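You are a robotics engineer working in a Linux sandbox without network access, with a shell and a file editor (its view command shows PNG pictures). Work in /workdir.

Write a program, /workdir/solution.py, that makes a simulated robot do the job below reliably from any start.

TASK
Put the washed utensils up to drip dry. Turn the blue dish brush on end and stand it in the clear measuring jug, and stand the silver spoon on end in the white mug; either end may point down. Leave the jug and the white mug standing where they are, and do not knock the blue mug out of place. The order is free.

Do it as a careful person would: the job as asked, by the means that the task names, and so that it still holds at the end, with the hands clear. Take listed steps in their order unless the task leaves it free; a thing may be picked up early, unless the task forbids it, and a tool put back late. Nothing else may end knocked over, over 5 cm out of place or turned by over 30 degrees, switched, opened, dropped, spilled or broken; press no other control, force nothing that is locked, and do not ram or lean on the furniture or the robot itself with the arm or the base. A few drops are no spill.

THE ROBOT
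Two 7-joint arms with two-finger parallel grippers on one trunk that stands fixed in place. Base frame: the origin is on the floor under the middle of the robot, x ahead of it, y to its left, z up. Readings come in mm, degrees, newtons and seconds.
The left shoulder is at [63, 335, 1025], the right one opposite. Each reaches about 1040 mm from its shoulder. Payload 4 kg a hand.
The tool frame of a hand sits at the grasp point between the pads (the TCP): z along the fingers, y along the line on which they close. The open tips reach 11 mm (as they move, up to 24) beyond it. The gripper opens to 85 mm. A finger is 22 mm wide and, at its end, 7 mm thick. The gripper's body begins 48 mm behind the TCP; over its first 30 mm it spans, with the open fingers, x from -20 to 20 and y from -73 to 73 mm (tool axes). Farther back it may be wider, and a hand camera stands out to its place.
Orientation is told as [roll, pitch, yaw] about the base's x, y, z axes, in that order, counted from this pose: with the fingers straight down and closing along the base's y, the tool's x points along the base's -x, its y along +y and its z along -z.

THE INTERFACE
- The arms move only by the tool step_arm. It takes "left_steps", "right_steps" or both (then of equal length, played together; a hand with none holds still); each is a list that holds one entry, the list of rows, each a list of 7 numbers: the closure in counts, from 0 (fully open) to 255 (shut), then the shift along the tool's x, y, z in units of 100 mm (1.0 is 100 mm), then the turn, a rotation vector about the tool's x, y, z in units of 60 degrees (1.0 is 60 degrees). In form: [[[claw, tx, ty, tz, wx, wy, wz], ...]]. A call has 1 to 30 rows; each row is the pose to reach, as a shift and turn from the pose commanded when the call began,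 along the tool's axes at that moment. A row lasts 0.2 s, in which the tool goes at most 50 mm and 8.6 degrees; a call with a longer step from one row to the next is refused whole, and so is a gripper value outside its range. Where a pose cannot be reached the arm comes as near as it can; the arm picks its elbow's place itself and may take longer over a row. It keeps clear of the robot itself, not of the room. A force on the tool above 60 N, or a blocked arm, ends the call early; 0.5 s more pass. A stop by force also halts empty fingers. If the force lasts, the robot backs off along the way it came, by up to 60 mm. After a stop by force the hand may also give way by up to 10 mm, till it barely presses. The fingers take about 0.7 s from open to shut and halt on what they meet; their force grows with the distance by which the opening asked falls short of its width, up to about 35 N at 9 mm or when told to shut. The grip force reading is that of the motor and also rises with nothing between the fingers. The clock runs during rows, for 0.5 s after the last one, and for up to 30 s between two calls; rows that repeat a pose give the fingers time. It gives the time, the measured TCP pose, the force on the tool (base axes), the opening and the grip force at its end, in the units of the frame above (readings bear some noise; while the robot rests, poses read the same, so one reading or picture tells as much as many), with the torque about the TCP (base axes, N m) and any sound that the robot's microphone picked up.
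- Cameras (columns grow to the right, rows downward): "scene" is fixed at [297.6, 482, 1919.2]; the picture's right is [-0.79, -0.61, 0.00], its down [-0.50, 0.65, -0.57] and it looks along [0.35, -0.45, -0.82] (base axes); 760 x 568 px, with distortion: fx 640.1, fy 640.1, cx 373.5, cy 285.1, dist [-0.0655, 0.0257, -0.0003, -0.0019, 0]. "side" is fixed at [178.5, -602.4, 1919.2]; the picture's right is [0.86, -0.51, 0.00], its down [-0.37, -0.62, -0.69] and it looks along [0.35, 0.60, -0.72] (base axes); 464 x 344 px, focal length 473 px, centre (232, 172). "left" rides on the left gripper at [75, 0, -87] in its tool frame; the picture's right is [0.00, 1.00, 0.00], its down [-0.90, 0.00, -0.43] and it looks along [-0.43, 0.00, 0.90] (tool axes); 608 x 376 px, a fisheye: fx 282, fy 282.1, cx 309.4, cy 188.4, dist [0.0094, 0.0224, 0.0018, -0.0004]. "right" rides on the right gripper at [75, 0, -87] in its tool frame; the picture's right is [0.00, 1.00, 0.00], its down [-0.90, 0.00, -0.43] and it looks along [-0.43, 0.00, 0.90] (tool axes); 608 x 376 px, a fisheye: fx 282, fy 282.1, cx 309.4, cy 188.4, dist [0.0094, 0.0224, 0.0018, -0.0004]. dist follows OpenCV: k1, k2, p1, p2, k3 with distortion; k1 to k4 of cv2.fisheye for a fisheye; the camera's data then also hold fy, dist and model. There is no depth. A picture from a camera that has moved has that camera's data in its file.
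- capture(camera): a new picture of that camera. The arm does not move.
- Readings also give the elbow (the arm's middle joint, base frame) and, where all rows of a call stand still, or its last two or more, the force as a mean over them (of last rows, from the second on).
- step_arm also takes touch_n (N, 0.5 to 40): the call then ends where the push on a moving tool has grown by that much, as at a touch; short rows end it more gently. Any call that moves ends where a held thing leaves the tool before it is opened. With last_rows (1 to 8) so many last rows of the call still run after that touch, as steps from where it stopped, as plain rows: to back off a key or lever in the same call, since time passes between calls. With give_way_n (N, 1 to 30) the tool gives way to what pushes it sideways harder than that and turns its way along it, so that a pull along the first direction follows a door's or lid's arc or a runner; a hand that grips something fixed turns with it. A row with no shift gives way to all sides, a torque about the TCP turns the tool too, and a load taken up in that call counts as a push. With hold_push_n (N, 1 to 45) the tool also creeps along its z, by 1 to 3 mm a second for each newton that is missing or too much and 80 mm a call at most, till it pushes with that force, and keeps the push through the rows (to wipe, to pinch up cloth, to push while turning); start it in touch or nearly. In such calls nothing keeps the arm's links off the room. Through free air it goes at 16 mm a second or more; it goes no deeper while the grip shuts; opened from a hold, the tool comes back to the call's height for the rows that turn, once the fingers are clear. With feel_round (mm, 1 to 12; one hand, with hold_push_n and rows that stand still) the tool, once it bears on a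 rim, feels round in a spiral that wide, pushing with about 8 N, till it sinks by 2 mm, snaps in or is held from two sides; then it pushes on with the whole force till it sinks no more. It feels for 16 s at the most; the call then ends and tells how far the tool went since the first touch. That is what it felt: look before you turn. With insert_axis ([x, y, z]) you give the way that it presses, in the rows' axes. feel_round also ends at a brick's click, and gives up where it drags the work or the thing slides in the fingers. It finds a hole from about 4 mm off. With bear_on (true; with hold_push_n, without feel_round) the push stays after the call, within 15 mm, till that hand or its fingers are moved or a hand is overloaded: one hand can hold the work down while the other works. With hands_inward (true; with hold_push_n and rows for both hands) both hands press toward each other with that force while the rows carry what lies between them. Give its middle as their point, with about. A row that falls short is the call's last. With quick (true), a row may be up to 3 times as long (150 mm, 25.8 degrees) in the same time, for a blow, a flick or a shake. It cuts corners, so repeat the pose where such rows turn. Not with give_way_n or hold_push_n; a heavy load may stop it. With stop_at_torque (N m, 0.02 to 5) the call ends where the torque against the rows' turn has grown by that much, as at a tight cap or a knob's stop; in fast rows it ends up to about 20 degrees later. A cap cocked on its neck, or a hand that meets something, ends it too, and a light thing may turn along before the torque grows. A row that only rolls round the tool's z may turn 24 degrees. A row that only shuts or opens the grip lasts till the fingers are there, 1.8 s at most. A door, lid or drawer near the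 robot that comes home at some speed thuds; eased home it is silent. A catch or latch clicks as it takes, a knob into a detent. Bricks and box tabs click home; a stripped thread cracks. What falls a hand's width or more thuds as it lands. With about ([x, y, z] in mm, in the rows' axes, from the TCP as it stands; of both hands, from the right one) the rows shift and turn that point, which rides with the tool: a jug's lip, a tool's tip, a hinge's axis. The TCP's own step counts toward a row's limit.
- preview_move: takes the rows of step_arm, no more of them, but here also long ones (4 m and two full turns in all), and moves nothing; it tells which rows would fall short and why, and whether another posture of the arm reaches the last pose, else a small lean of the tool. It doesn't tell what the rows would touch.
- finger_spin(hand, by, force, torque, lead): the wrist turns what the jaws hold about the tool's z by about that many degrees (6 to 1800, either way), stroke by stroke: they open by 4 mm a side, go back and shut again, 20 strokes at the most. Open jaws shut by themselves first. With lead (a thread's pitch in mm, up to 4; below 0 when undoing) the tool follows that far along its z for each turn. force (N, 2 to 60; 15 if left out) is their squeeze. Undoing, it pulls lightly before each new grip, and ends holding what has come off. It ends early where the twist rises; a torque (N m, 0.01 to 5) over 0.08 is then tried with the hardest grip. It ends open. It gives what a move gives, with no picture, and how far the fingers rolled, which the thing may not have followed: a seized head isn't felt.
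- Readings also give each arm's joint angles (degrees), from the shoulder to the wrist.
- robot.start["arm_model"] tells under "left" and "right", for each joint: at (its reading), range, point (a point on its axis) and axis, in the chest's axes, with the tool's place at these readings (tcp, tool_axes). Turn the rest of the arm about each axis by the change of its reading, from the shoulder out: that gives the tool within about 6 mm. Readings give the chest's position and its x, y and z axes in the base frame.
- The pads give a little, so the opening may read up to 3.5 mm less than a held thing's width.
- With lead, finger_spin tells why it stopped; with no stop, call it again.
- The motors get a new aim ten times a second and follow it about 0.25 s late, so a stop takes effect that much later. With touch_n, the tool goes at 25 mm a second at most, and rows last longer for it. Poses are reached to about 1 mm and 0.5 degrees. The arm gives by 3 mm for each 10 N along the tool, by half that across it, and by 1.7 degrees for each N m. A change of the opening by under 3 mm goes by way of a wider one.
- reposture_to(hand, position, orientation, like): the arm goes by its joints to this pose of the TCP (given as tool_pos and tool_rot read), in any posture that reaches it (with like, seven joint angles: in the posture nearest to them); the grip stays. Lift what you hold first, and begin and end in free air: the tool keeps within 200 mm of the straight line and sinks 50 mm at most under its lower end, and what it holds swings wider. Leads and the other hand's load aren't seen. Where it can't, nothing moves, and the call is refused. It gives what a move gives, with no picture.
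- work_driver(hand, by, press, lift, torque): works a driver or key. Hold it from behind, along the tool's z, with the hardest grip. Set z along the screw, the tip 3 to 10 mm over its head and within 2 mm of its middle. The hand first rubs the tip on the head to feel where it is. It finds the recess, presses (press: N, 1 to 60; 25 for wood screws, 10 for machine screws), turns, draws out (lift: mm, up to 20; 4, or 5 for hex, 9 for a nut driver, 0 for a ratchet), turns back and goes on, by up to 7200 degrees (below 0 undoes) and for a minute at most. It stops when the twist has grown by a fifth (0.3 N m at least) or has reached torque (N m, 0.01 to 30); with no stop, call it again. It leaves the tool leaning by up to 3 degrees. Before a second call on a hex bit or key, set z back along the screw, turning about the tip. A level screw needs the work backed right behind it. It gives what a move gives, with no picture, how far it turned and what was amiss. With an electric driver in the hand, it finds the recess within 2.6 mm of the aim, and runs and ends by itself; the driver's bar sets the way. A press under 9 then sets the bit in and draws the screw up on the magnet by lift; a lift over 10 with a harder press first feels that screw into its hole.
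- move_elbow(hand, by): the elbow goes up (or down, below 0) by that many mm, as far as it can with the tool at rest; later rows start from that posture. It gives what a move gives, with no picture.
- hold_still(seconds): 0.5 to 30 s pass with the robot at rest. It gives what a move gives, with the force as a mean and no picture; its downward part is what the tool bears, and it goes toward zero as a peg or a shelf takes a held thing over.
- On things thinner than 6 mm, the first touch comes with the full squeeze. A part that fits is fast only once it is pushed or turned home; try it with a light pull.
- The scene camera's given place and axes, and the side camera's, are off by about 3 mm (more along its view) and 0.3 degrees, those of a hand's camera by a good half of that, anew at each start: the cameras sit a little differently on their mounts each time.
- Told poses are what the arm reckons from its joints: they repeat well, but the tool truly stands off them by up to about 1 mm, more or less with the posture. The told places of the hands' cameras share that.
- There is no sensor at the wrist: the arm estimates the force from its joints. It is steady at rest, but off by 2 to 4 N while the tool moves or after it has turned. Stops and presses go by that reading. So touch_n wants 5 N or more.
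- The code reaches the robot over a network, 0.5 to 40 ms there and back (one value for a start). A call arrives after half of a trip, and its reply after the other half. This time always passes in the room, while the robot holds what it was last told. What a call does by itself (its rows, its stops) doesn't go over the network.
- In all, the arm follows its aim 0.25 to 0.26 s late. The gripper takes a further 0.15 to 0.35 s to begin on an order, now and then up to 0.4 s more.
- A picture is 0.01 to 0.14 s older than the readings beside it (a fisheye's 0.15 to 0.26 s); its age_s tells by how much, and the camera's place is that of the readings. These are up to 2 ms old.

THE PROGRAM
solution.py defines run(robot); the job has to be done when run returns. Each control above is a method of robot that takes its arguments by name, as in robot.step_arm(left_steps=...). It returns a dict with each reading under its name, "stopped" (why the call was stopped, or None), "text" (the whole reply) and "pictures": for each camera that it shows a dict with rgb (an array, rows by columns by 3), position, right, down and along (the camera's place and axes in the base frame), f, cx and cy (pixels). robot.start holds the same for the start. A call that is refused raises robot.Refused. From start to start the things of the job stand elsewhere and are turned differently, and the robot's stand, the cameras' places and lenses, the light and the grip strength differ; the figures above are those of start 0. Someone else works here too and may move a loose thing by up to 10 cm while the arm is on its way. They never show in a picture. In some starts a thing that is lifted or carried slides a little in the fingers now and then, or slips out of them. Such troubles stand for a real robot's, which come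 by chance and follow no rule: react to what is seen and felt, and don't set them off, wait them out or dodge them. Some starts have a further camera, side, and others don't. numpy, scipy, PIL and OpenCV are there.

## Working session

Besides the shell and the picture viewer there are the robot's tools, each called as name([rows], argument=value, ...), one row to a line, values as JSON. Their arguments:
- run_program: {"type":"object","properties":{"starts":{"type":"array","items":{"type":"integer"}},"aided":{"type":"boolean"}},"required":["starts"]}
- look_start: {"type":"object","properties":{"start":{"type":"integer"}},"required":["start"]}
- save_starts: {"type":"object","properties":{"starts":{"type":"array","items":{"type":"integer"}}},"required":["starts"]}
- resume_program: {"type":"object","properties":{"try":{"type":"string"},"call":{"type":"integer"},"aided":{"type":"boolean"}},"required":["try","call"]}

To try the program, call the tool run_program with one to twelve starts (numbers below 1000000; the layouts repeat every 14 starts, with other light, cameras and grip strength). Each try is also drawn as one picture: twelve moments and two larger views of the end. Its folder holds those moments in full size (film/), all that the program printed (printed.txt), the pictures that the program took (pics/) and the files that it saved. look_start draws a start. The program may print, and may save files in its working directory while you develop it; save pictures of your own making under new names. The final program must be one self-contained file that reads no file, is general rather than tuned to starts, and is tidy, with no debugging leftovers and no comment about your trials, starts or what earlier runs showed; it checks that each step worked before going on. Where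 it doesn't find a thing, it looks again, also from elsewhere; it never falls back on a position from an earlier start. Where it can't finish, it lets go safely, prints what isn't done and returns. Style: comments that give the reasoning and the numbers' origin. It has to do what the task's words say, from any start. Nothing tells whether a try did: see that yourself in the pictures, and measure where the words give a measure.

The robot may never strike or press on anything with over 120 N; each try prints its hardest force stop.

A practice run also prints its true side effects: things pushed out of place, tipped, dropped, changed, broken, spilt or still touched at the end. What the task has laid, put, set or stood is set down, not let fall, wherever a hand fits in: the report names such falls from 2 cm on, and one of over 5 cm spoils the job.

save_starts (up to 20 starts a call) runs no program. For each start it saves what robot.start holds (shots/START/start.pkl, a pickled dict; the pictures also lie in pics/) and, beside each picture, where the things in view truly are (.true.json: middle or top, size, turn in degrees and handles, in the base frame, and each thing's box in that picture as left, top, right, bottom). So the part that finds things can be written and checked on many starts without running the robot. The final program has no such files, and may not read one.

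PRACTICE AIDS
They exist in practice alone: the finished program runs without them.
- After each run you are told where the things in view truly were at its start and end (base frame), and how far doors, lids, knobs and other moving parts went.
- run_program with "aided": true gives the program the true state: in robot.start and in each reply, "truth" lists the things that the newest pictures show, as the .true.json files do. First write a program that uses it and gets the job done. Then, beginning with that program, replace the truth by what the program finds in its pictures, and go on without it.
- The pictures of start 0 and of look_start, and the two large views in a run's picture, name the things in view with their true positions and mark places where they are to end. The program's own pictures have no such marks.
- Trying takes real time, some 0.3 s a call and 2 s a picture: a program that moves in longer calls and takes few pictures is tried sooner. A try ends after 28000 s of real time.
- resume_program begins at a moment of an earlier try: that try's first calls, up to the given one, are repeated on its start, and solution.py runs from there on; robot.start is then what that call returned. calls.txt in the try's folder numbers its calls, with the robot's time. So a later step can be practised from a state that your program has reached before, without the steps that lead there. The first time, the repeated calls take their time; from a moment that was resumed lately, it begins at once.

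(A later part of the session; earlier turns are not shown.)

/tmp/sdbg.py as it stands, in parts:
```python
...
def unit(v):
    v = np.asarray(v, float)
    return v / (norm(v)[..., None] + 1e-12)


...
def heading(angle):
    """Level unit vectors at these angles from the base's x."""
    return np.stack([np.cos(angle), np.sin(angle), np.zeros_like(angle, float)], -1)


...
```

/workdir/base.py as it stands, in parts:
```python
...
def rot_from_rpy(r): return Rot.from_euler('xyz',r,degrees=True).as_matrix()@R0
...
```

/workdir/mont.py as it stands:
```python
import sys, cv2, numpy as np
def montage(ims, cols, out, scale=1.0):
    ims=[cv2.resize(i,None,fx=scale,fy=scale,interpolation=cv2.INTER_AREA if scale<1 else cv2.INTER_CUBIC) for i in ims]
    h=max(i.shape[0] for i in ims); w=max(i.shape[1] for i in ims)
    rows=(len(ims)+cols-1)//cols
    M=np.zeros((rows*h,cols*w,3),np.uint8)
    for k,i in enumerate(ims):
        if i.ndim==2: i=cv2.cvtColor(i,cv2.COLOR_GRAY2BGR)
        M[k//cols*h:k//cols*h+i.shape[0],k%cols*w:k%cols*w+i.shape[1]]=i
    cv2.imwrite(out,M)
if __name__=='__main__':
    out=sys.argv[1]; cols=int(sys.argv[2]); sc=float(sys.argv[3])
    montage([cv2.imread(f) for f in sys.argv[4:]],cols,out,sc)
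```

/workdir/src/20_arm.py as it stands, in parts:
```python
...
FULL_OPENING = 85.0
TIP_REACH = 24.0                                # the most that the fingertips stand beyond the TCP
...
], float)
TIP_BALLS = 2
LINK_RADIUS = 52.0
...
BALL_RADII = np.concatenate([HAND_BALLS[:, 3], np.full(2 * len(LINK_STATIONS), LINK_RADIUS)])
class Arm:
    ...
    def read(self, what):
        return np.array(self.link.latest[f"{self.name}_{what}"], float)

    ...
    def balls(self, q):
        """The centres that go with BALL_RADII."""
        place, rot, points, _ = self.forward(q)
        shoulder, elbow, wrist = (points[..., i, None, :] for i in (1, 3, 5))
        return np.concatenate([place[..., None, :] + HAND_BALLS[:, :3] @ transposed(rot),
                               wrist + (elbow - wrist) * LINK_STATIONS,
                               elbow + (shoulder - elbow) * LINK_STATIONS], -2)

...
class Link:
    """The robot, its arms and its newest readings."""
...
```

```bash
cd /workdir && ls runs runs/013_start14 && cat > dset.py <<'E'
import pickle,glob,numpy as np,cv2
from mont import montage
def runs(pat='runs/01[2-9]_start*/data.pkl'):
    for f in sorted(glob.glob(pat)):
        yield f.split('/')[1],pickle.load(open(f,'rb'))
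E
python3 -c "
from dset import *
d=pickle.load(open('runs/013_start14/data.pkl','rb'))
for s in d: print(s['tag'],list(s['pics']),s['latest']['time'])
print(d[0]['pics']['left'].keys())
print({k:v for k,v in d[0]['pics']['left'].items() if k!='rgb'})
for k,v in d[0]['truth'].items(): print(k,v)
ims=[s['pics'][c]['rgb'][...,::-1] for s in d[:9] for c in s['pics'] if c in('left','right')]
montage(ims[:12],3,'v/a.png',1)
"
```

```text
runs:
002_start9
003_start1
004_start1
007_start1
008_start3
009_start3
010_start3
011_start3
012_start1
012_start5
013_start14
013_start16
013_start17
013_start18
013_start20
013_start21
013_start22
013_start23

runs/013_start14:
calls.txt
data.pkl
film
film.png
pics
printed.txt
solution.py
park ['left', 'right'] 13.5
survey ['left'] 17.9
survey ['left'] 21.5
survey ['right'] 29.2
survey ['right'] 32.2
close measuring jug ['left'] 40.9
close dish brush ['left'] 44.8
poise dish brush ['right', 'scene'] 56.9
grip dish brush ['right'] 65.8
lift dish brush ['right'] 68.0
close dish brush ['left'] 82.8
poise dish brush ['right', 'scene'] 94.6
grip dish brush ['right'] 104.0
lift dish brush ['right'] 106.1
hover0 dish brush ['right'] 117.5
hover dish brush ['left', 'right', 'scene', 'side'] 121.9
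down dish brush ['left'] 131.3
lean dish brush ['left'] 134.3
end dish brush ['left', 'right', 'scene', 'side'] 147.8
close white mug ['right'] 156.5
close spoon ['left'] 165.1
poise spoon ['left', 'scene'] 168.4
grip spoon ['left'] 177.2
lift spoon ['left'] 179.4
hover0 spoon ['left'] 186.5
hover spoon ['left', 'right', 'scene', 'side'] 191.5
down spoon ['right'] 198.3
lean spoon ['right'] 201.4
end spoon ['left', 'right', 'scene', 'side'] 213.6
dict_keys(['position', 'right', 'down', 'along', 'f', 'cx', 'cy', 'fy', 'dist', 'model', 'age_s', 'rgb'])
{'position': array([ 392.5,  383.6, 1426.1]), 'right': array([-0.1169, -0.9663,  0.2292]), 'down': array([-0.9518,  0.0431, -0.3036]), 'along': array([ 0.2836, -0.2536, -0.9248]), 'f': 282.0, 'cx': 309.4, 'cy': 188.4, 'fy': 282.1, 'dist': array([ 0.0094,  0.0224,  0.0018, -0.0004]), 'model': 'fisheye', 'age_s': 0.164}
dish brush {'name': 'dish brush', 'centre': [774.0, -145.0, 930.0], 'size': [250.0, 50.0, 39.0], 'yaw': -151.0, 'tilt': 0, 'foot_top_z': [910.0, 949.0], 'handles': [[831.0, -113.0, 923.0]]}
measuring jug {'name': 'measuring jug', 'centre': [835.0, 17.0, 982.0], 'size': [173.0, 120.0, 145.0], 'yaw': 180.0, 'tilt': 0, 'foot_top_z': [910.0, 1055.0], 'handles': [[755.0, 17.0, 990.0]], 'axis_at': array([850.,  17., 982.])}
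spoon {'name': 'spoon', 'centre': [516.0, -35.0, 919.0], 'size': [189.0, 39.0, 18.0], 'yaw': -66.0, 'tilt': 0, 'foot_top_z': [910.0, 928.0], 'handles': [[505.0, -11.0, 918.0]]}
white mug {'name': 'mug', 'centre': [590.0, 177.0, 957.0], 'size': [116.0, 78.0, 95.0], 'yaw': -60.0, 'tilt': 0, 'foot_top_z': [910.0, 1005.0], 'handles': [[617.0, 131.0, 965.0]], 'axis_at': array([580.5       , 193.45448267, 957.        ])}
blue mug {'name': 'mug', 'centre': [614.0, 316.0, 957.0], 'size': [116.0, 78.0, 95.0], 'yaw': -18.0, 'tilt': 0, 'foot_top_z': [910.0, 1005.0], 'handles': [[665.0, 300.0, 965.0]], 'axis_at': array([595.92992619, 321.87132289, 957.        ])}
```

View /workdir/v/a.png

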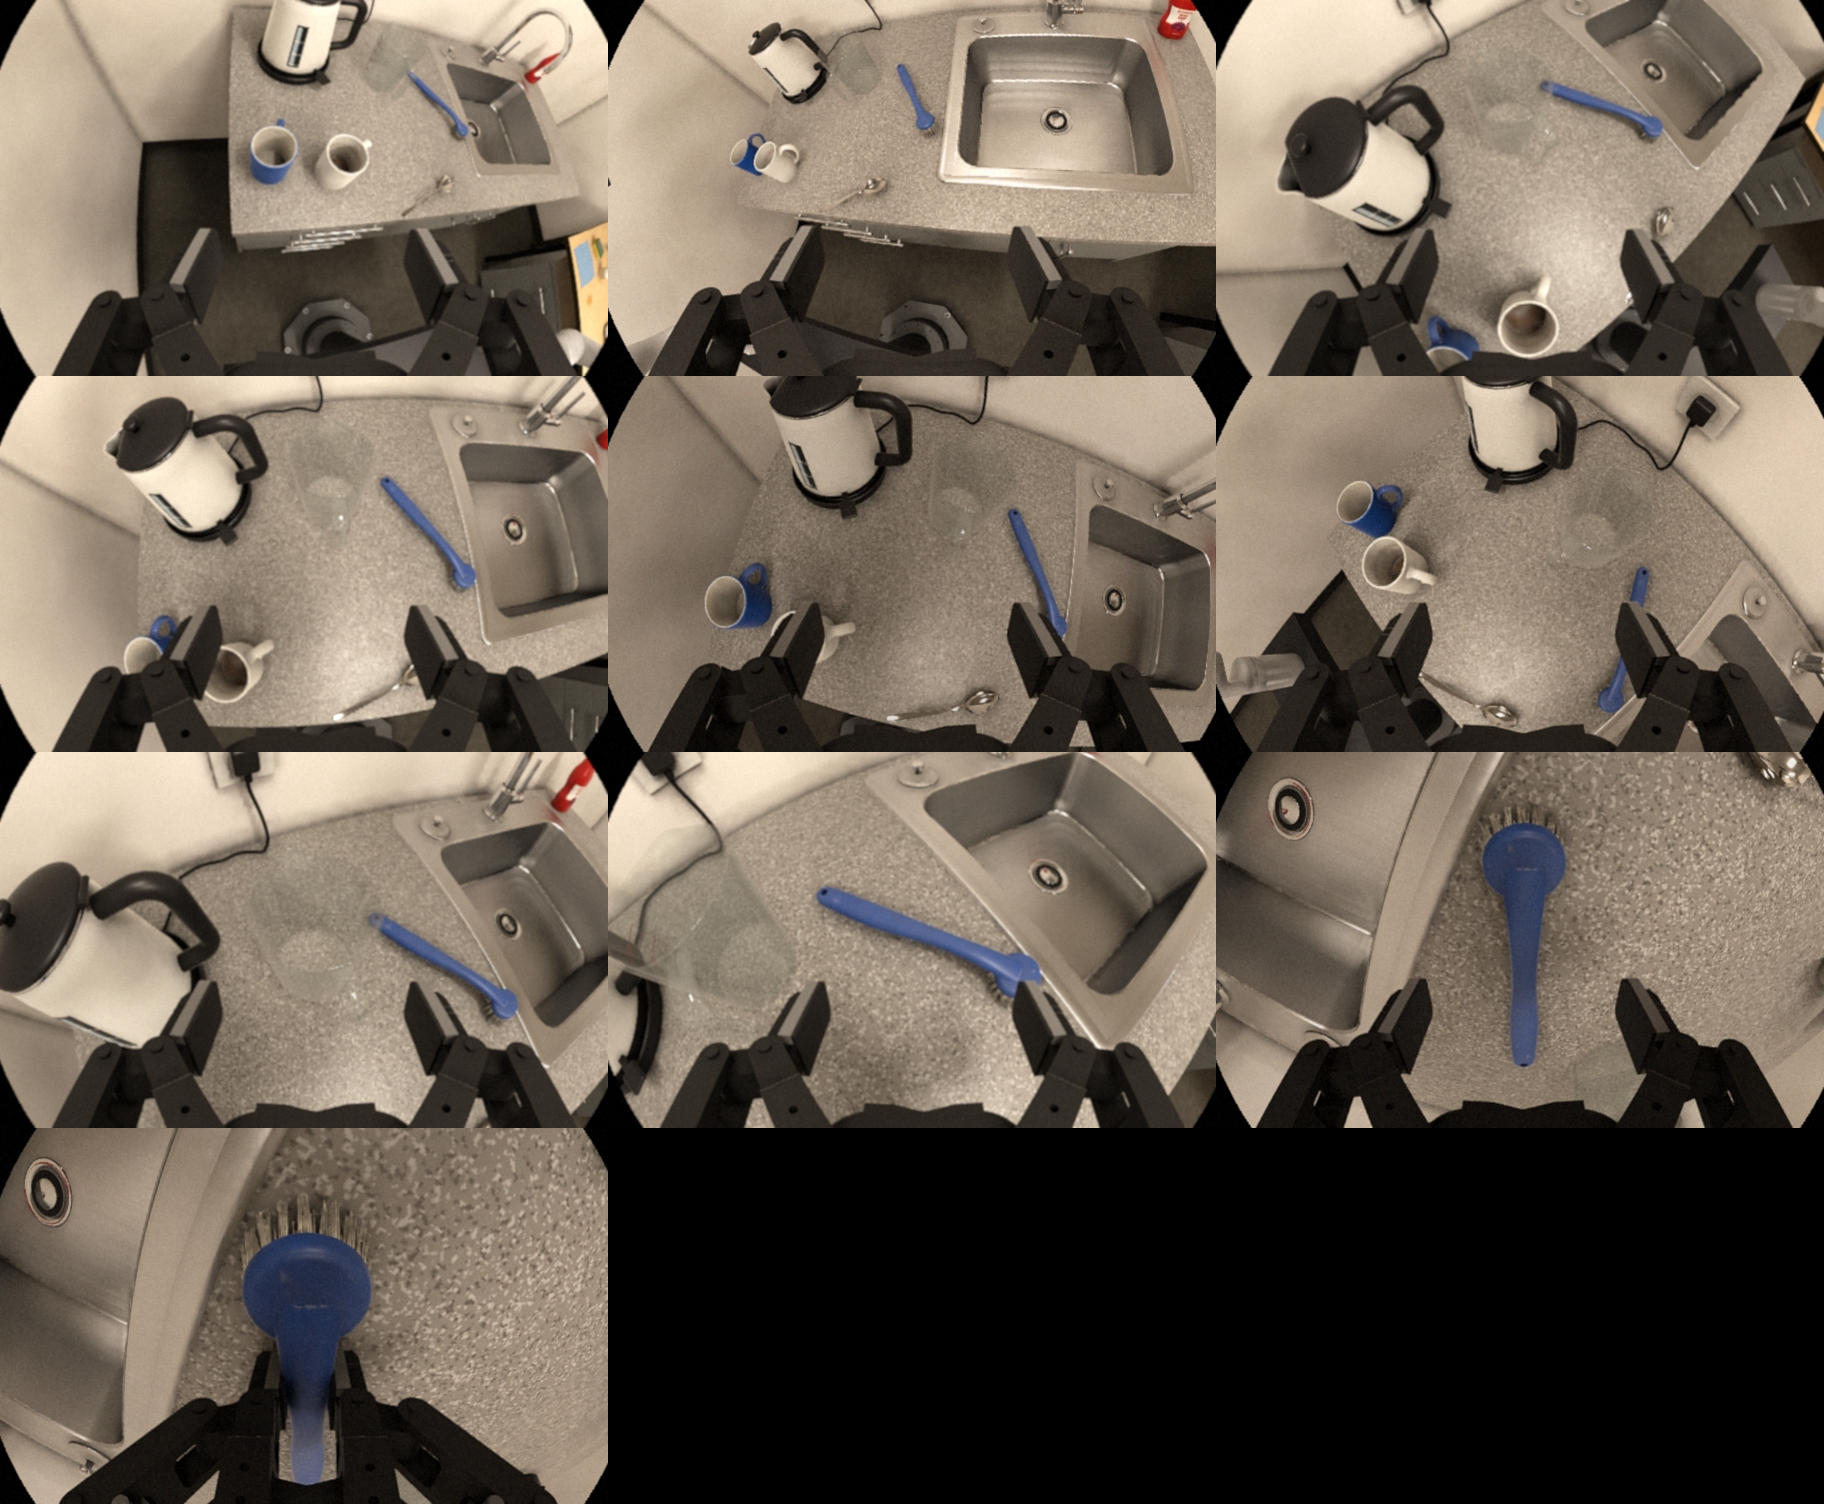

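```bash
cd /workdir && python3 -c "
from dset import *
d=pickle.load(open('runs/013_start14/data.pkl','rb'))
ims=[s['pics'][c]['rgb'][...,::-1] for s in d[14:] for c in s['pics'] if c in('left','right')]
print([(s['tag'],c) for s in d[14:] for c in s['pics'] if c in('left','right')])
montage(ims[:18],3,'v/a.png',1)
"
```

```text
[('hover0 dish brush', 'right'), ('hover dish brush', 'left'), ('hover dish brush', 'right'), ('down dish brush', 'left'), ('lean dish brush', 'left'), ('end dish brush', 'left'), ('end dish brush', 'right'), ('close white mug', 'right'), ('close spoon', 'left'), ('poise spoon', 'left'), ('grip spoon', 'left'), ('lift spoon', 'left'), ('hover0 spoon', 'left'), ('hover spoon', 'left'), ('hover spoon', 'right'), ('down spoon', 'right'), ('lean spoon', 'right'), ('end spoon', 'left'), ('end spoon', 'right')]
```

View /workdir/v/a.png

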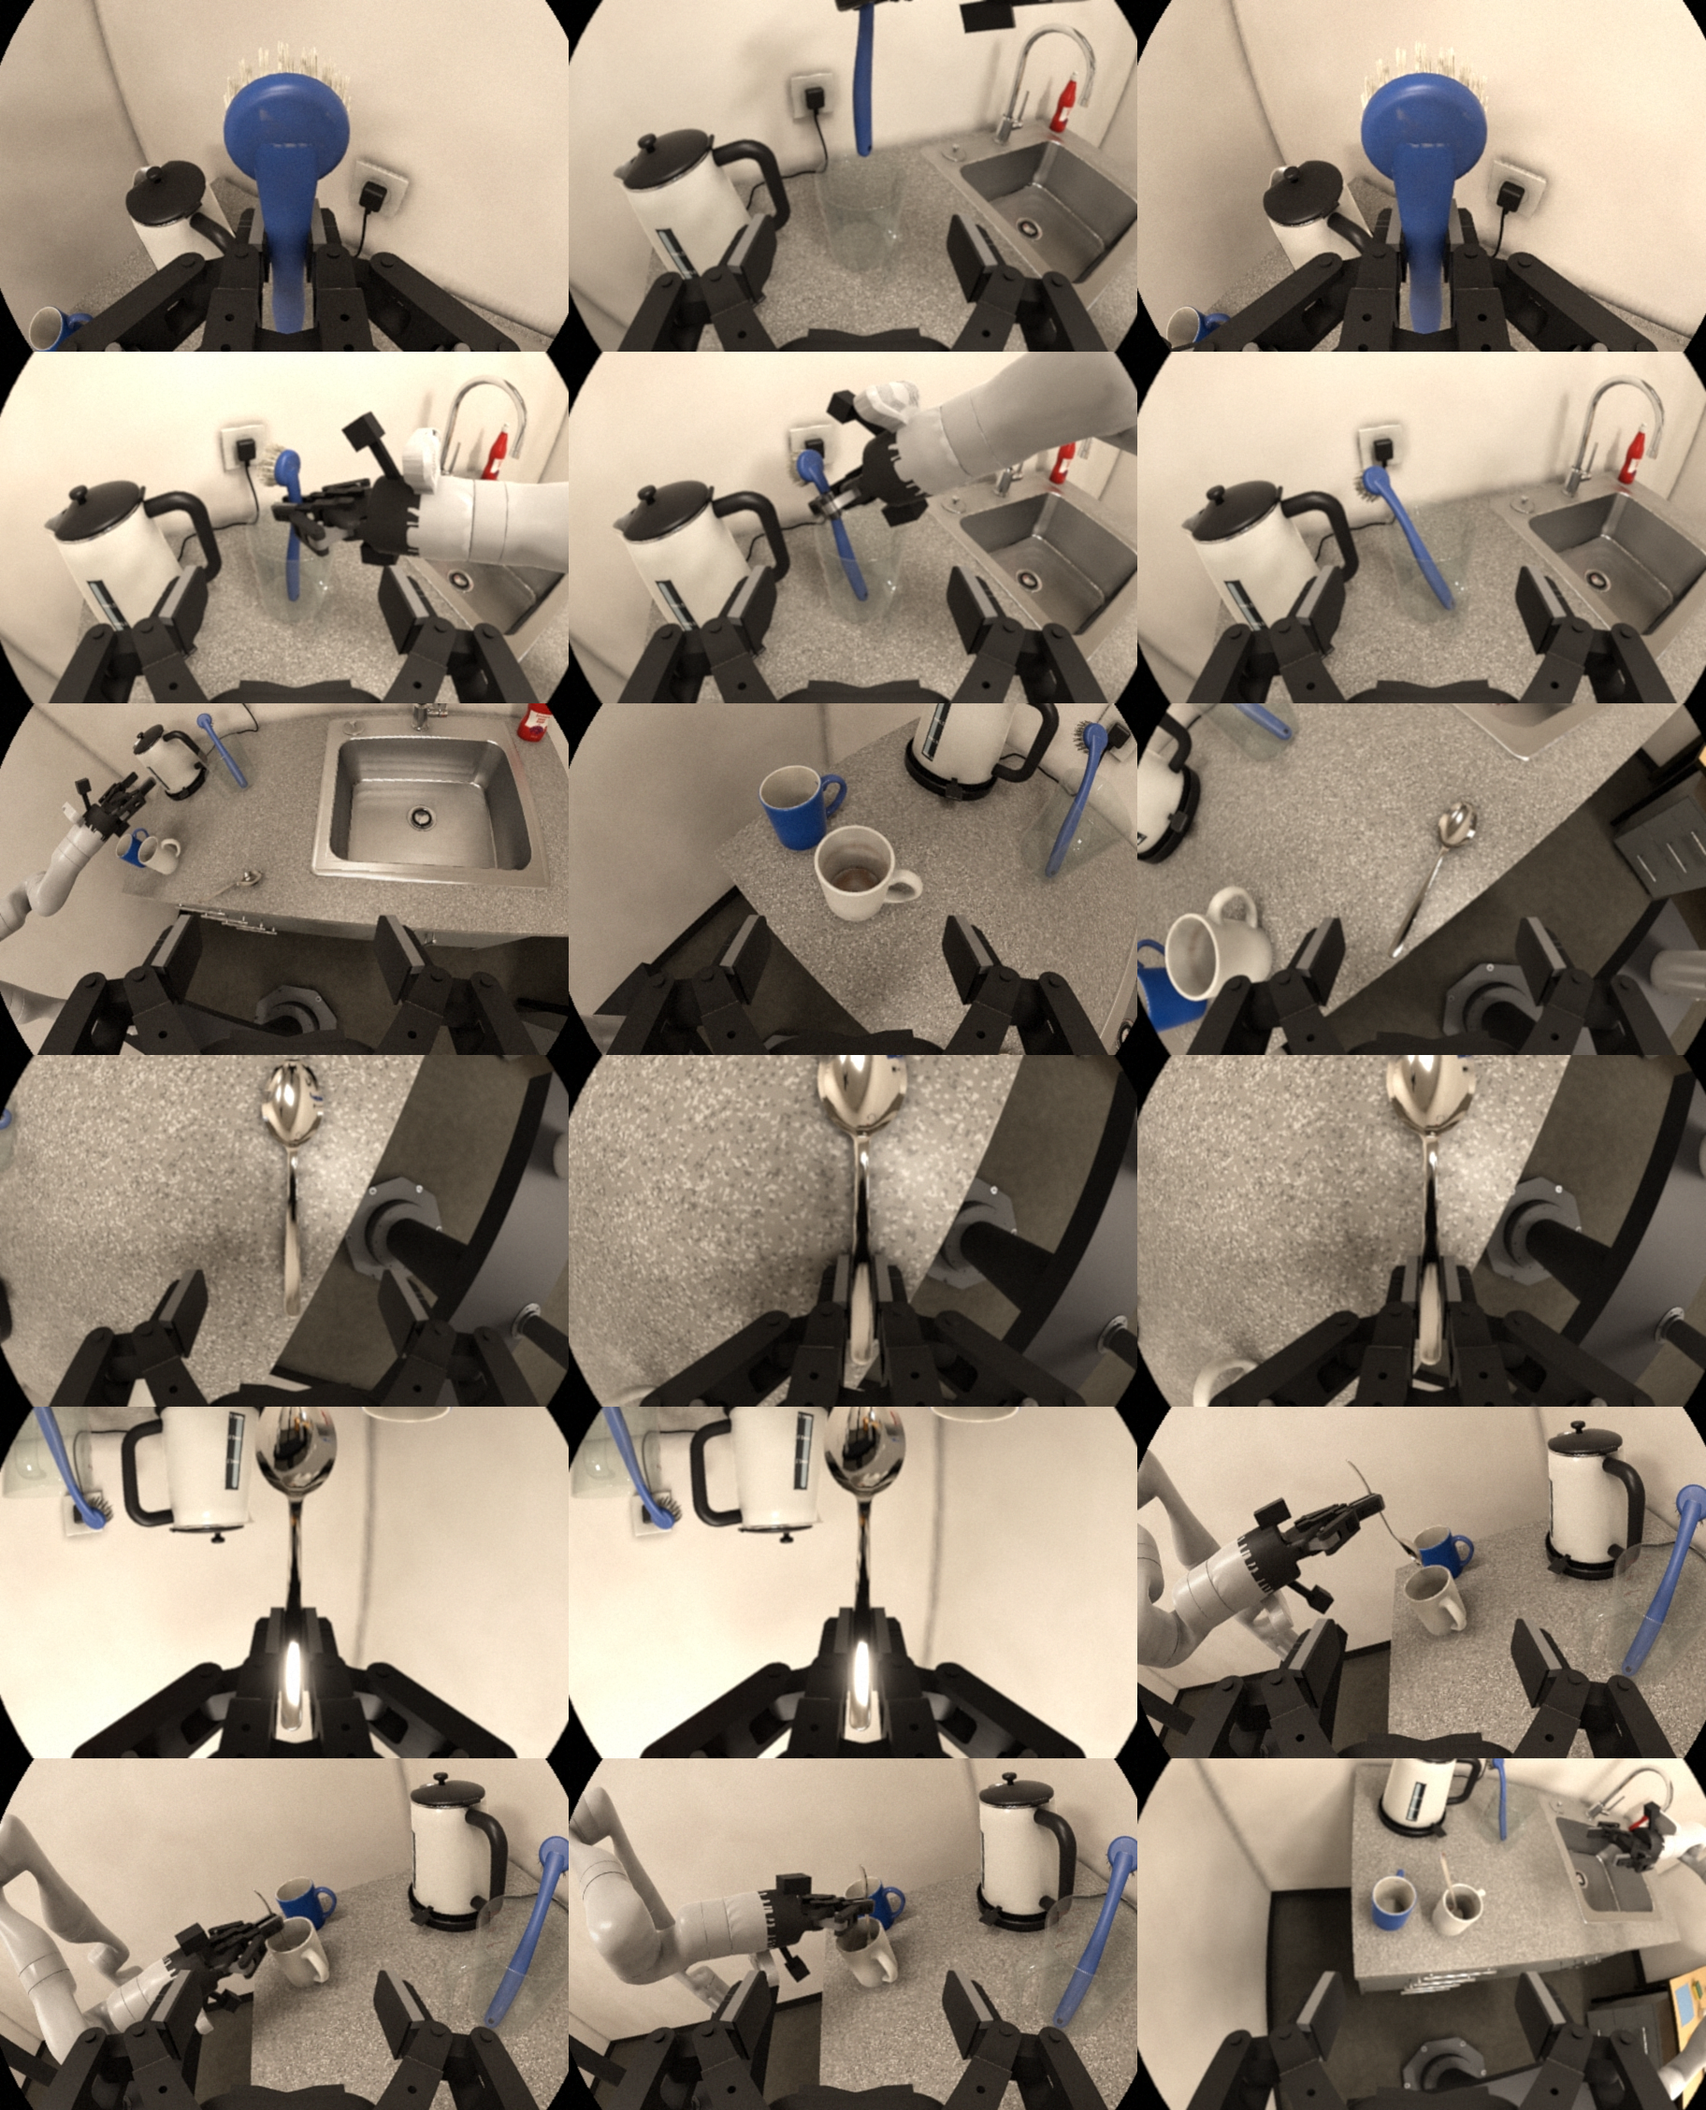

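run_program(starts=[24,25,26,27,29,33], aided=true)

```text
start 24: the program ran to its end; ended at 197 s after 124 calls; force stops 0; side effects: none; picture: runs/014_start24/film.png
truly, at the start (base frame, mm): dish brush middle [612.0, -20.0, 930.0], turned -90.0 degrees; measuring jug middle [957.0, -76.0, 982.0], turned 148.0 degrees; spoon middle [519.0, -42.0, 919.0], turned 113.0 degrees; mug middle [541.0, 220.0, 957.0], turned 18.0 degrees; mug middle [535.0, 389.0, 957.0], turned -167.0 degrees
truly, at the end (base frame, mm): dish brush middle [1007.0, -62.0, 1038.0], turned -141.0 degrees; measuring jug middle [957.0, -76.0, 982.0], turned 148.0 degrees; spoon middle [516.0, 192.0, 995.0], turned 72.0 degrees; mug middle [541.0, 220.0, 957.0], turned 18.0 degrees; mug middle [535.0, 389.0, 957.0], turned -167.0 degrees; kettle switch middle [794.0, 242.0, 948.0], turned to 0.0 degrees (shut 0.0, open 14.0); top sink unit drawer middle [718.0, 187.0, 779.0], slid to 0.0 (shut 0.0, open 475.0)
truly, parts that move: kettle lid turns from 0 (shut) to 82 (open) degrees: -0 at the start, -0 to -0 on the way, -0 at the end; kettle switch turns from 0 (shut) to 14 (open) degrees: 0 at the start, 0 to 0 on the way, 0 at the end; tap spout turns from 0 (shut) to 60 (open) degrees: 0 at the start, 0 to 0 on the way, 0 at the end; tap lever turns from 0 (shut) to 40 (open) degrees: -0 at the start, -0 to -0 on the way, -0 at the end; top sink unit drawer slides from 0 (shut) to 475 (open) mm: 0 at the start, 0 to 0 on the way, 0 at the end; second sink unit drawer slides from 0 (shut) to 475 (open) mm: 0 at the start, 0 to 0 on the way, 0 at the end
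travel None [ 42.  16.  11.  60.  16.  72. -28.] [ 55.  18.  34.  60.   6.  71. -22.]
dish brush [(5.2, 'r', -70, 0, -1)]
   grip t 67.0 w 24.8 c [-70.   1.   7.] h [-5.  1. 14.] tilt 0
   hover0 t 76.9 w 24.8 c [-87.   2.  15.] h [-22.   1.  15.] tilt 97
down -9.6 True
   lean t 94.4 w 24.8 c [-87.   1.  19.] h [-21.   1.  16.] tilt 82
[1007.0, -62.0, 1038.0] 76
spoon [(1.7, 'r', -32, 12, 1)]
   grip t 143.5 w 10.4 c [32.  1. 24.] h [ 6.  0. 20.] tilt 0
carry stopped in row 14 (right hand): the held thing left the tool; the commanded pose is now the measured one
   hover0 t 150.5 w 0.0 c [ 40. -19. 191.] h [ 19. -23. 205.] tilt 14
spoon [(2.1, 'r', -32, 12, -1)]
touch top 912.4937241848609
   grip t 180.9 w 10.4 c [-31.  -0.  26.] h [-5.  1. 21.] tilt 14
   hover0 t 189.6 w 2.7 c [-31.  -4.  29.] h [-5.  0. 22.] tilt 100
lost {'name': 'spoon', 'centre': [516.0, 192.0, 995.0], 'size': [189.0, 39.0, 18.0], 'yaw': 72.0, 'tilt': 128, 'foot_top_z': [915.0, 1075.0], 'handles': [[511.0, 177.0, 1016.0]]}

start 25: the program ran to its end; ended at 176 s after 116 calls; force stops 0; side effects: none; picture: runs/014_start25/film.png
truly, at the start (base frame, mm): dish brush middle [680.0, -28.0, 930.0], turned -90.0 degrees; measuring jug middle [793.0, -76.0, 982.0], turned 96.0 degrees; spoon middle [609.0, -129.0, 919.0], turned -83.0 degrees; mug middle [537.0, 153.0, 957.0], turned -72.0 degrees; mug middle [614.0, 313.0, 957.0], turned 130.0 degrees
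truly, at the end (base frame, mm): dish brush middle [764.0, -83.0, 1021.0], turned -8.0 degrees; measuring jug middle [792.0, -76.0, 982.0], turned 97.0 degrees; spoon middle [554.0, 183.0, 992.0], turned -151.0 degrees; mug middle [537.0, 153.0, 957.0], turned -72.0 degrees; mug middle [614.0, 313.0, 957.0], turned 130.0 degrees
truly, parts that move: kettle lid turns from 0 (shut) to 82 (open) degrees: -0 at the start, -0 to -0 on the way, -0 at the end; kettle switch turns from 0 (shut) to 14 (open) degrees: 0 at the start, 0 to 0 on the way, 0 at the end; tap spout turns from 0 (shut) to 60 (open) degrees: 0 at the start, 0 to 0 on the way, 0 at the end; top sink unit drawer slides from 0 (shut) to 475 (open) mm: 0 at the start, 0 to 0 on the way, 0 at the end; second sink unit drawer slides from 0 (shut) to 475 (open) mm: 0 at the start, 0 to 0 on the way, 0 at the end
travel None [ 39.  17.   4.  59.  19.  72. -29.] [ 52.  18.  25.  59.  10.  71. -24.]
dish brush [(1.5, 'l', -70, 20, -1)]
   grip t 64.0 w 25.2 c [-69.  -0.  34.] h [-5. -0. 19.] tilt 0
   hover0 t 73.7 w 24.9 c [-66.   2.  44.] h [-6.  2. 18.] tilt 101
down 8.1 True
[764.0, -83.0, 1021.0] 122
spoon [(2.8, 'l', -32, 22, 1)]
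   grip t 134.8 w 10.5 c [29.  0. 31.] h [ 5.  1. 22.] tilt 1
   hover0 t 145.1 w 9.9 c [22. -1. 33.] h [-2. -0. 22.] tilt 98
down 9.9 True
[554.0, 183.0, 992.0] 55

start 26: the program ran to its end; ended at 169 s after 116 calls; force stops 0; side effects: none; picture: runs/014_start26/film.png
truly, at the start (base frame, mm): dish brush middle [686.0, -133.0, 931.0], turned 112.0 degrees; measuring jug middle [891.0, -164.0, 982.0], turned -17.0 degrees; spoon middle [535.0, -92.0, 919.0], turned -108.0 degrees; mug middle [543.0, 110.0, 957.0], turned -60.0 degrees; mug middle [618.0, 315.0, 957.0], turned 150.0 degrees
truly, at the end (base frame, mm): dish brush middle [905.0, -145.0, 1018.0], turned 31.0 degrees; measuring jug middle [890.0, -164.0, 982.0], turned -17.0 degrees; spoon middle [559.0, 136.0, 993.0], turned -157.0 degrees; mug middle [543.0, 110.0, 957.0], turned -60.0 degrees; mug middle [618.0, 315.0, 957.0], turned 150.0 degrees; kettle switch middle [794.0, 192.0, 948.0], turned to 0.0 degrees (shut 0.0, open 14.0); top sink unit drawer middle [718.0, 137.0, 779.0], slid to 0.0 (shut 0.0, open 475.0); kettle lid middle [891.0, 244.0, 1125.0], turned to -0.0 degrees (shut 0.0, open 82.0); kettle middle [890.0, 216.0, 1024.0], turned -90.0 degrees
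truly, parts that move: kettle lid turns from 0 (shut) to 82 (open) degrees: -0 at the start, -0 to -0 on the way, -0 at the end; kettle switch turns from 0 (shut) to 14 (open) degrees: 0 at the start, 0 to 0 on the way, 0 at the end; tap spout turns from 0 (shut) to 60 (open) degrees: 0 at the start, 0 to 0 on the way, 0 at the end; tap lever turns from 0 (shut) to 40 (open) degrees: -0 at the start, -0 to -0 on the way, -0 at the end; top sink unit drawer slides from 0 (shut) to 475 (open) mm: 0 at the start, 0 to 0 on the way, 0 at the end; second sink unit drawer slides from 0 (shut) to 475 (open) mm: 0 at the start, 0 to 0 on the way, 0 at the end
dish brush [(3.5, 'r', 55, 10, -1)]
touch top 911.0240994793952
   grip t 65.8 w 18.0 c [-52.   0.  22.] h [-115.    1.   39.] tilt 3
down 5.5 True
[905.0, -145.0, 1018.0] 48
spoon [(1.8, 'l', -32, 12, 1)]
touch top 911.2937241848609
   grip t 134.1 w 10.5 c [32.  0. 26.] h [ 6.  0. 20.] tilt 0
down 1.0 True
no park left [1.16882885e-13]
[559.0, 136.0, 993.0] 55

start 27: the program ran to its end; ended at 120 s after 83 calls; force stops 0; side effects: none; picture: runs/014_start27/film.png
truly, at the start (base frame, mm): dish brush middle [680.0, 22.0, 930.0], turned -90.0 degrees; measuring jug middle [932.0, -105.0, 982.0], turned -154.0 degrees; spoon middle [544.0, -34.0, 919.0], turned 69.0 degrees; mug middle [581.0, 186.0, 957.0], turned -175.0 degrees; mug middle [627.0, 393.0, 957.0], turned -70.0 degrees
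truly, at the end (base frame, mm): dish brush middle [680.0, 22.0, 930.0], turned -90.0 degrees; measuring jug middle [932.0, -105.0, 982.0], turned -154.0 degrees; spoon middle [604.0, 215.0, 993.0], turned -96.0 degrees; mug middle [581.0, 186.0, 957.0], turned -175.0 degrees; mug middle [627.0, 393.0, 957.0], turned -70.0 degrees
truly, parts that move: kettle lid turns from 0 (shut) to 82 (open) degrees: -0 at the start, -0 to -0 on the way, -0 at the end; kettle switch turns from 0 (shut) to 14 (open) degrees: 0 at the start, 0 to 0 on the way, 0 at the end; tap spout turns from 0 (shut) to 60 (open) degrees: 0 at the start, 0 to 0 on the way, 0 at the end; tap lever turns from 0 (shut) to 40 (open) degrees: -0 at the start, -0 to -0 on the way, -0 at the end; top sink unit drawer slides from 0 (shut) to 475 (open) mm: 0 at the start, 0 to 0 on the way, 0 at the end; second sink unit drawer slides from 0 (shut) to 475 (open) mm: 0 at the start, 0 to 0 on the way, 0 at the end
dish brush []
no way
spoon [(1.8, 'r', -32, 12, 1)]
MOVED spoon [544.0, -34.0, 919.0] [546.0, 34.0, 919.0] 65.0 close spoon
moved
spoon [(1.7, 'r', -32, 12, 1)]
   grip t 80.8 w 10.5 c [32.  0. 24.] h [ 6. -0. 20.] tilt 0
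down 2.9 True
[604.0, 215.0, 993.0] 55

start 29: the program ran to its end; ended at 176 s after 118 calls; force stops 0; side effects: none; picture: runs/014_start29/film.png
truly, at the start (base frame, mm): dish brush middle [639.0, -120.0, 930.0], turned -90.0 degrees; measuring jug middle [808.0, -64.0, 982.0], turned -28.0 degrees; spoon middle [544.0, -182.0, 919.0], turned 69.0 degrees; mug middle [523.0, 36.0, 957.0], turned -69.0 degrees; mug middle [595.0, 183.0, 957.0], turned 9.0 degrees
truly, at the end (base frame, mm): dish brush middle [825.0, -48.0, 1018.0], turned 11.0 degrees; measuring jug middle [807.0, -64.0, 982.0], turned -28.0 degrees; spoon middle [543.0, 49.0, 993.0], turned 171.0 degrees; mug middle [523.0, 36.0, 957.0], turned -69.0 degrees; mug middle [595.0, 183.0, 957.0], turned 9.0 degrees
truly, parts that move: kettle lid turns from 0 (shut) to 82 (open) degrees: -0 at the start, -0 to -0 on the way, -0 at the end; kettle switch turns from 0 (shut) to 14 (open) degrees: 0 at the start, 0 to 0 on the way, 0 at the end; top sink unit drawer slides from 0 (shut) to 475 (open) mm: 0 at the start, 0 to 0 on the way, 0 at the end
dish brush [(2.4, 'r', 55, 20, -1)]
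   grip t 64.1 w 17.9 c [-48.  -1.  31.] h [-107.   -0.   59.] tilt 2
down 4.3 True
[825.0, -48.0, 1018.0] 48
spoon [(1.7, 'r', -32, 12, 1)]
   grip t 134.5 w 10.4 c [32. -1. 25.] h [ 5. -0. 20.] tilt 0
down 3.4 True
[543.0, 49.0, 993.0] 55

start 33: the program ran to its end; ended at 170 s after 115 calls; force stops 0; side effects: none; picture: runs/014_start33/film.png
truly, at the start (base frame, mm): dish brush middle [646.0, -9.0, 930.0], turned 91.0 degrees; measuring jug middle [805.0, -11.0, 982.0], turned 75.0 degrees; spoon middle [539.0, -107.0, 919.0], turned 77.0 degrees; mug middle [520.0, 81.0, 957.0], turned 160.0 degrees; mug middle [562.0, 345.0, 957.0], turned 4.0 degrees
truly, at the end (base frame, mm): dish brush middle [842.0, -32.0, 1037.0], turned 173.0 degrees; measuring jug middle [805.0, -11.0, 982.0], turned 75.0 degrees; spoon middle [563.0, 66.0, 993.0], turned 163.0 degrees; mug middle [520.0, 81.0, 957.0], turned 160.0 degrees; mug middle [562.0, 345.0, 957.0], turned 4.0 degrees
truly, parts that move: kettle lid turns from 0 (shut) to 82 (open) degrees: -0 at the start, -0 to -0 on the way, -0 at the end; kettle switch turns from 0 (shut) to 14 (open) degrees: 0 at the start, 0 to 0 on the way, 0 at the end; tap spout turns from 0 (shut) to 60 (open) degrees: 0 at the start, 0 to 0 on the way, 0 at the end; top sink unit drawer slides from 0 (shut) to 475 (open) mm: 0 at the start, 0 to 0 on the way, 0 at the end; second sink unit drawer slides from 0 (shut) to 475 (open) mm: 0 at the start, 0 to 0 on the way, 0 at the end
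travel None [ 39.  12.   4.  66.  20.  71. -31.] [ 55.  12.  27.  66.  12.  70. -26.]
dish brush [(1.3, 'r', -70, 20, -1)]
   grip t 57.2 w 24.8 c [-68.   1.  36.] h [-5. -0. 20.] tilt 0
down 5.5 True
   lean t 84.8 w 24.8 c [-67.   2.  41.] h [-5.  0. 20.] tilt 78
[842.0, -32.0, 1037.0] 72
spoon [(1.8, 'r', -32, 12, -1)]
   grip t 130.1 w 10.4 c [-32.   0.  25.] h [-6.  0. 20.] tilt 0
   hover0 t 139.6 w 10.0 c [-25.   1.  32.] h [-0.  0. 22.] tilt 103
down 9.6 True
[563.0, 66.0, 993.0] 55
```

```bash
cd /workdir && ls runs | tail -8 && python3 - <<'E'
import pickle,numpy as np,json
from base import *
rows=[]
for i in list(range(0,56)):
    s=pickle.load(open(f'shots/{i}/start.pkl','rb')); T=json.load(open(f'shots/{i}/pics/000_scene.true.json'))['things']
    c=np.mean([t['centre'] for t in T if t['name'] in('dish brush','spoon','mug','measuring jug')],0)
    p=s['pictures']['scene']; a=np.array(p['along']); hit=p['position']+a*(910-p['position'][2])/a[2]
    l=s['pictures']['left']; R=rot_from_rpy(s['left_tool_rot'])
    if i<16 or i%14==9: print(i,c[:2].round(),hit[:2].round(),np.round(p['position']),p['rgb'].shape,round(p['f']),'|',((l['position']-np.array(s['left_tool_pos']))@R).round(),(l['along']@R).round(2),l['rgb'].shape,l['f'],l.get('model'),np.round(s['left_tool_pos']),np.round(s['right_tool_pos']))
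    rows.append([*((l['position']-np.array(s['left_tool_pos']))@R),l['f'],l['cx'],l['cy'],*(hit-c)[:2]])
print(np.min(rows,0).round(),np.max(rows,0).round())
E
```

```text
013_start22
013_start23
014_start24
014_start25
014_start26
014_start27
014_start29
014_start33
0 [666.  66.] [724. -69.] [ 298.  482. 1919.] (568, 760, 3) 640 | [ 75.   0. -88.] [-0.43 -0.    0.9 ] (376, 608, 3) 282.0 fisheye [ 349.  142. 1246.] [ 314. -571. 1246.]
1 [622. -29.] [559.  66.] [ 584. -518. 1797.] (568, 760, 3) 660 | [ 75.  -0. -88.] [-0.43 -0.    0.9 ] (376, 608, 3) 282.0 fisheye [ 366.   88. 1246.] [ 323. -192. 1246.]
2 [620. -14.] [568.  64.] [ 709. -639. 1743.] (568, 760, 3) 591 | [ 75.   0. -88.] [-0.43  0.    0.9 ] (376, 608, 3) 282.0 fisheye [ 351.  136. 1246.] [ 311. -212. 1245.]
3 [637. -19.] [568. -97.] [ 757.  593. 1811.] (568, 760, 3) 569 | [ 75.   0. -88.] [-0.43  0.    0.9 ] (376, 608, 3) 282.0 fisheye [ 354.  127. 1246.] [ 338. -165. 1246.]
4 [647.   2.] [591. -85.] [ 780.  604. 1768.] (568, 760, 3) 583 | [ 75.  -0. -88.] [-0.43  0.    0.9 ] (376, 608, 3) 282.0 fisheye [ 349.  139. 1246.] [ 319. -199. 1246.]
5 [614.  60.] [403. 118.] [ 961. -263. 1805.] (568, 760, 3) 656 | [ 75.   0. -88.] [-0.43 -0.    0.9 ] (376, 608, 3) 282.0 fisheye [ 353.  131. 1246.] [ 340. -161. 1246.]
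6 [639.  22.] [ 536. -214.] [ 748.  717. 1629.] (568, 760, 3) 562 | [ 75.  -0. -88.] [-0.43 -0.    0.9 ] (376, 608, 3) 282.0 fisheye [ 364.   95. 1247.] [ 322. -194. 1246.]
7 [656. -20.] [ 585. -188.] [ 757.  665. 1725.] (568, 760, 3) 588 | [ 75.  -0. -88.] [-0.43  0.    0.9 ] (376, 608, 3) 282.0 fisheye [ 370.   65. 1246.] [ 321. -196. 1246.]
8 [641.  67.] [524. 205.] [ 685. -510. 1764.] (568, 760, 3) 615 | [ 75.  -0. -88.] [-0.43  0.    0.9 ] (376, 608, 3) 282.0 fisheye [ 351.  135. 1246.] [ 350. -140. 1246.]
9 [532. 375.] [383. 306.] [1130.  -13. 1940.] (568, 760, 3) 477 | [ 75.   0. -88.] [-0.43 -0.    0.9 ] (376, 608, 3) 282.0 fisheye [ 318.  332. 1246.] [ 374. -336. 1130.]
10 [633.  94.] [595. -50.] [ 802.  750. 1785.] (568, 760, 3) 611 | [ 75.  -0. -88.] [-0.43 -0.    0.9 ] (376, 608, 3) 282.0 fisheye [ 345.  150. 1246.] [ 361. -104. 1246.]
11 [647.  47.] [583. 171.] [ 535. -518. 1734.] (568, 760, 3) 585 | [ 75.  -0. -88.] [-0.43  0.    0.9 ] (376, 608, 3) 282.0 fisheye [ 349.  140. 1246.] [ 320. -196. 1247.]
12 [655.   7.] [645. 126.] [ 606. -532. 1765.] (568, 760, 3) 609 | [ 75.   0. -88.] [-0.43  0.    0.9 ] (376, 608, 3) 282.0 fisheye [ 354.  127. 1246.] [ 343. -157. 1246.]
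13 [673.  92.] [697. 269.] [ 605. -575. 1668.] (568, 760, 3) 563 | [ 75.  -0. -88.] [-0.43 -0.    0.9 ] (376, 608, 3) 282.0 fisheye [ 343.  155. 1246.] [ 357. -118. 1247.]
14 [666.  66.] [615. 201.] [ 426. -706. 1940.] (568, 760, 3) 721 | [ 75.  -0. -88.] [-0.43  0.    0.9 ] (376, 608, 3) 282.0 fisheye [ 357.  119. 1246.] [ 314. -571. 1246.]
15 [622. -29.] [ 761. -351.] [ 166.  536. 1559.] (568, 760, 3) 593 | [ 75.  -0. -88.] [-0.43  0.    0.9 ] (376, 608, 3) 282.0 fisheye [ 365.   90. 1246.] [ 342. -158. 1269.]
23 [532. 375.] [446. 370.] [ 588. -588. 1776.] (568, 760, 3) 463 | [ 75.   0. -88.] [-0.43  0.    0.9 ] (376, 608, 3) 282.0 fisheye [ 258.  380. 1246.] [ 374. -335. 1129.]
37 [532. 375.] [295. 372.] [ 982. -307. 1896.] (568, 760, 3) 534 | [ 75.  -0. -88.] [-0.43  0.    0.9 ] (376, 608, 3) 282.0 fisheye [ 279.  366. 1246.] [ 374. -335. 1129.]
51 [532. 375.] [334. 321.] [1105. -172. 1893.] (568, 760, 3) 492 | [ 75.  -0. -88.] [-0.43  0.    0.9 ] (376, 608, 3) 282.0 fisheye [ 260.  380. 1246.] [ 374. -335. 1129.]
[  75.   -0.  -88.  282.  309.  188. -237. -322.] [ 75.   0. -88. 282. 309. 188. 139. 225.]
```

```bash
cd /workdir && cat > src/25_view.py <<'E'
# ---------------------------------------------------------------- pictures

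def blur(image, sigma):
    return cv2.GaussianBlur(image, (0, 0), sigma)


class View:
    """A picture, its lens, and the part of it that the robot doesn't hide."""

    def __init__(self, link, camera, picture):
        self.camera = camera
        self.eye = np.array(picture["position"], float)
        self.axes = np.array([picture["right"], picture["down"], picture["along"]], float)
        self.focal = np.array([picture["f"], picture.get("fy", picture["f"])])
        self.centre = np.array([picture["cx"], picture["cy"]])
        self.fisheye = picture.get("model") == "fisheye"
        self.dist = np.array(picture.get("dist", np.zeros(5)), float)
        # Logarithms turn light and colour cast into offsets, which differences cancel; 8 tames the grain in black.
        self.log = np.log(np.asarray(picture["rgb"], np.float32) + 8)
        self.grey = self.log.mean(-1)
        self.clear = np.ones(self.grey.shape, np.float32)
        if self.fisheye:
            rows, columns = np.indices(self.grey.shape)
            self.clear[np.hypot(columns - self.centre[0], rows - self.centre[1]) > 1.02 * self.focal[0]] = 0
        for arm in link.arms:
            self._hide(arm)

    def _hide(self, arm):
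        place, rot = arm.pose
        reach = np.interp(arm.opening, [18, 52, FULL_OPENING], [TIP_REACH, 20.5, 11.5])
        pad = arm.opening / 2
        for side in (1, -1):
            for box in ((-12, 12), (pad, pad + 10), (-28, reach + 1)), ((-21, 21), (pad + 1, 75), (-78, reach - 38)):
                self._cover(place + np.array(np.meshgrid(*box)).reshape(3, -1).T * [1, side, 1] @ rot.T)
        if arm.name == self.camera:
            self._cover(place + np.array(np.meshgrid((0, 38), (-45, 45), (-78, -69))).reshape(3, -1).T @ rot.T)
            return
        ring = heading(np.linspace(0, 2 * np.pi, 12, endpoint=False)) @ self.axes
        for centre, radius in zip(arm.balls(arm.joints)[FINGER_BALLS:], BALL_RADII[FINGER_BALLS:]):
            self._cover(centre + (radius + 6) * unit(np.cross(ring, centre - self.eye)))

    def _cover(self, points):
        pixels = self.project(points)
        pixels = pixels[pixels[:, 0] > -1000]
        if len(pixels) > 2:
            cv2.fillConvexPoly(self.clear, cv2.convexHull(pixels.round().astype(np.int32)), 0)

    def project(self, points):
        """The pixels of points; far off the picture for those beyond the lens model's range."""
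        x, y, z = np.moveaxis(((points - self.eye) @ self.axes.T).astype(np.float32), -1, 0)
        k = self.dist.tolist()
        if self.fisheye:
            radius = np.hypot(x, y) + 1e-6
            angle = np.arctan2(radius, z)
            square = angle * angle
            gain = angle * (1 + square * (k[0] + square * (k[1] + square * (k[2] + square * k[3])))) / radius
            x, y, outside = x * gain, y * gain, angle > 1.6
        else:
            x, y = x / np.maximum(z, 1), y / np.maximum(z, 1)
            square = x * x + y * y
            gain = 1 + square * (k[0] + square * (k[1] + square * k[4]))
            x, y, outside = (x * gain + 2 * k[2] * x * y + k[3] * (square + 2 * x * x),
                             y * gain + k[2] * (square + 2 * y * y) + 2 * k[3] * x * y, square > 1.5)
        pixels = (np.stack([x, y], -1) * self.focal + self.centre).astype(np.float32)
        pixels[outside] = -2000
        return pixels

    def sample(self, image, points):
        """An image's values at points; 0 off the picture."""
        pixels = self.project(points).reshape(-1, 2)
        # OpenCV takes at most 32766 rows or columns.
        table = np.resize(pixels, (len(pixels) // 1024 + 1, 1024, 2))
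        values = cv2.remap(image, table, None, cv2.INTER_LINEAR)
        return values.reshape((-1,) + image.shape[2:])[:len(pixels)].reshape(points.shape[:-1] + image.shape[2:])


E
sed -i 's/^TIP_BALLS = 2/TIP_BALLS, FINGER_BALLS = 2, 6/' src/20_arm.py
cat > lib.py <<'E'
import pickle,glob,time,sys
from mont import montage
for f in sorted(glob.glob('src/*.py')):
    if not f.startswith('src/9'): exec(compile(open(f).read(),f,'exec'))
class Rb: start=pickle.load(open('shots/0/start.pkl','rb'))
LINK=Link(Rb)
def runs(pat='runs/01[2-4]_start*/data.pkl',only=None):
    for f in sorted(glob.glob(pat),key=lambda f:int(f.split('start')[1].split('/')[0])):
        n=int(f.split('start')[1].split('/')[0])
        if only is None or n in only: yield n,pickle.load(open(f,'rb'))
def views(s,cams=None):
    LINK.latest=s['latest']; out=[]
    for c,p in s['pics'].items():
        if cams is None or c in cams:
            v=View(LINK,c,p); v.rgb=p['rgb']; out.append(v)
    return out
def g8(a,lo,hi): return np.clip((a-lo)/(hi-lo)*255,0,255).astype(np.uint8)
HANDS=('left','right')
E
python3 - <<'E'
from lib import *
ims=[]
for n,d in runs(only=[25]):
    for s in d:
        if s['tag'] in('park','grip dish brush','hover dish brush','hover spoon'):
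            for v in views(s):
                if v.camera=='side': continue
                im=v.rgb[...,::-1].copy(); im[...,1]=np.where(v.clear>0,im[...,1],np.minimum(255,im[...,1]+60.)); ims.append(cv2.resize(im,(608,376)))
montage(ims,3,'v/a.png',.8)
E
```

```text
(no output)
```

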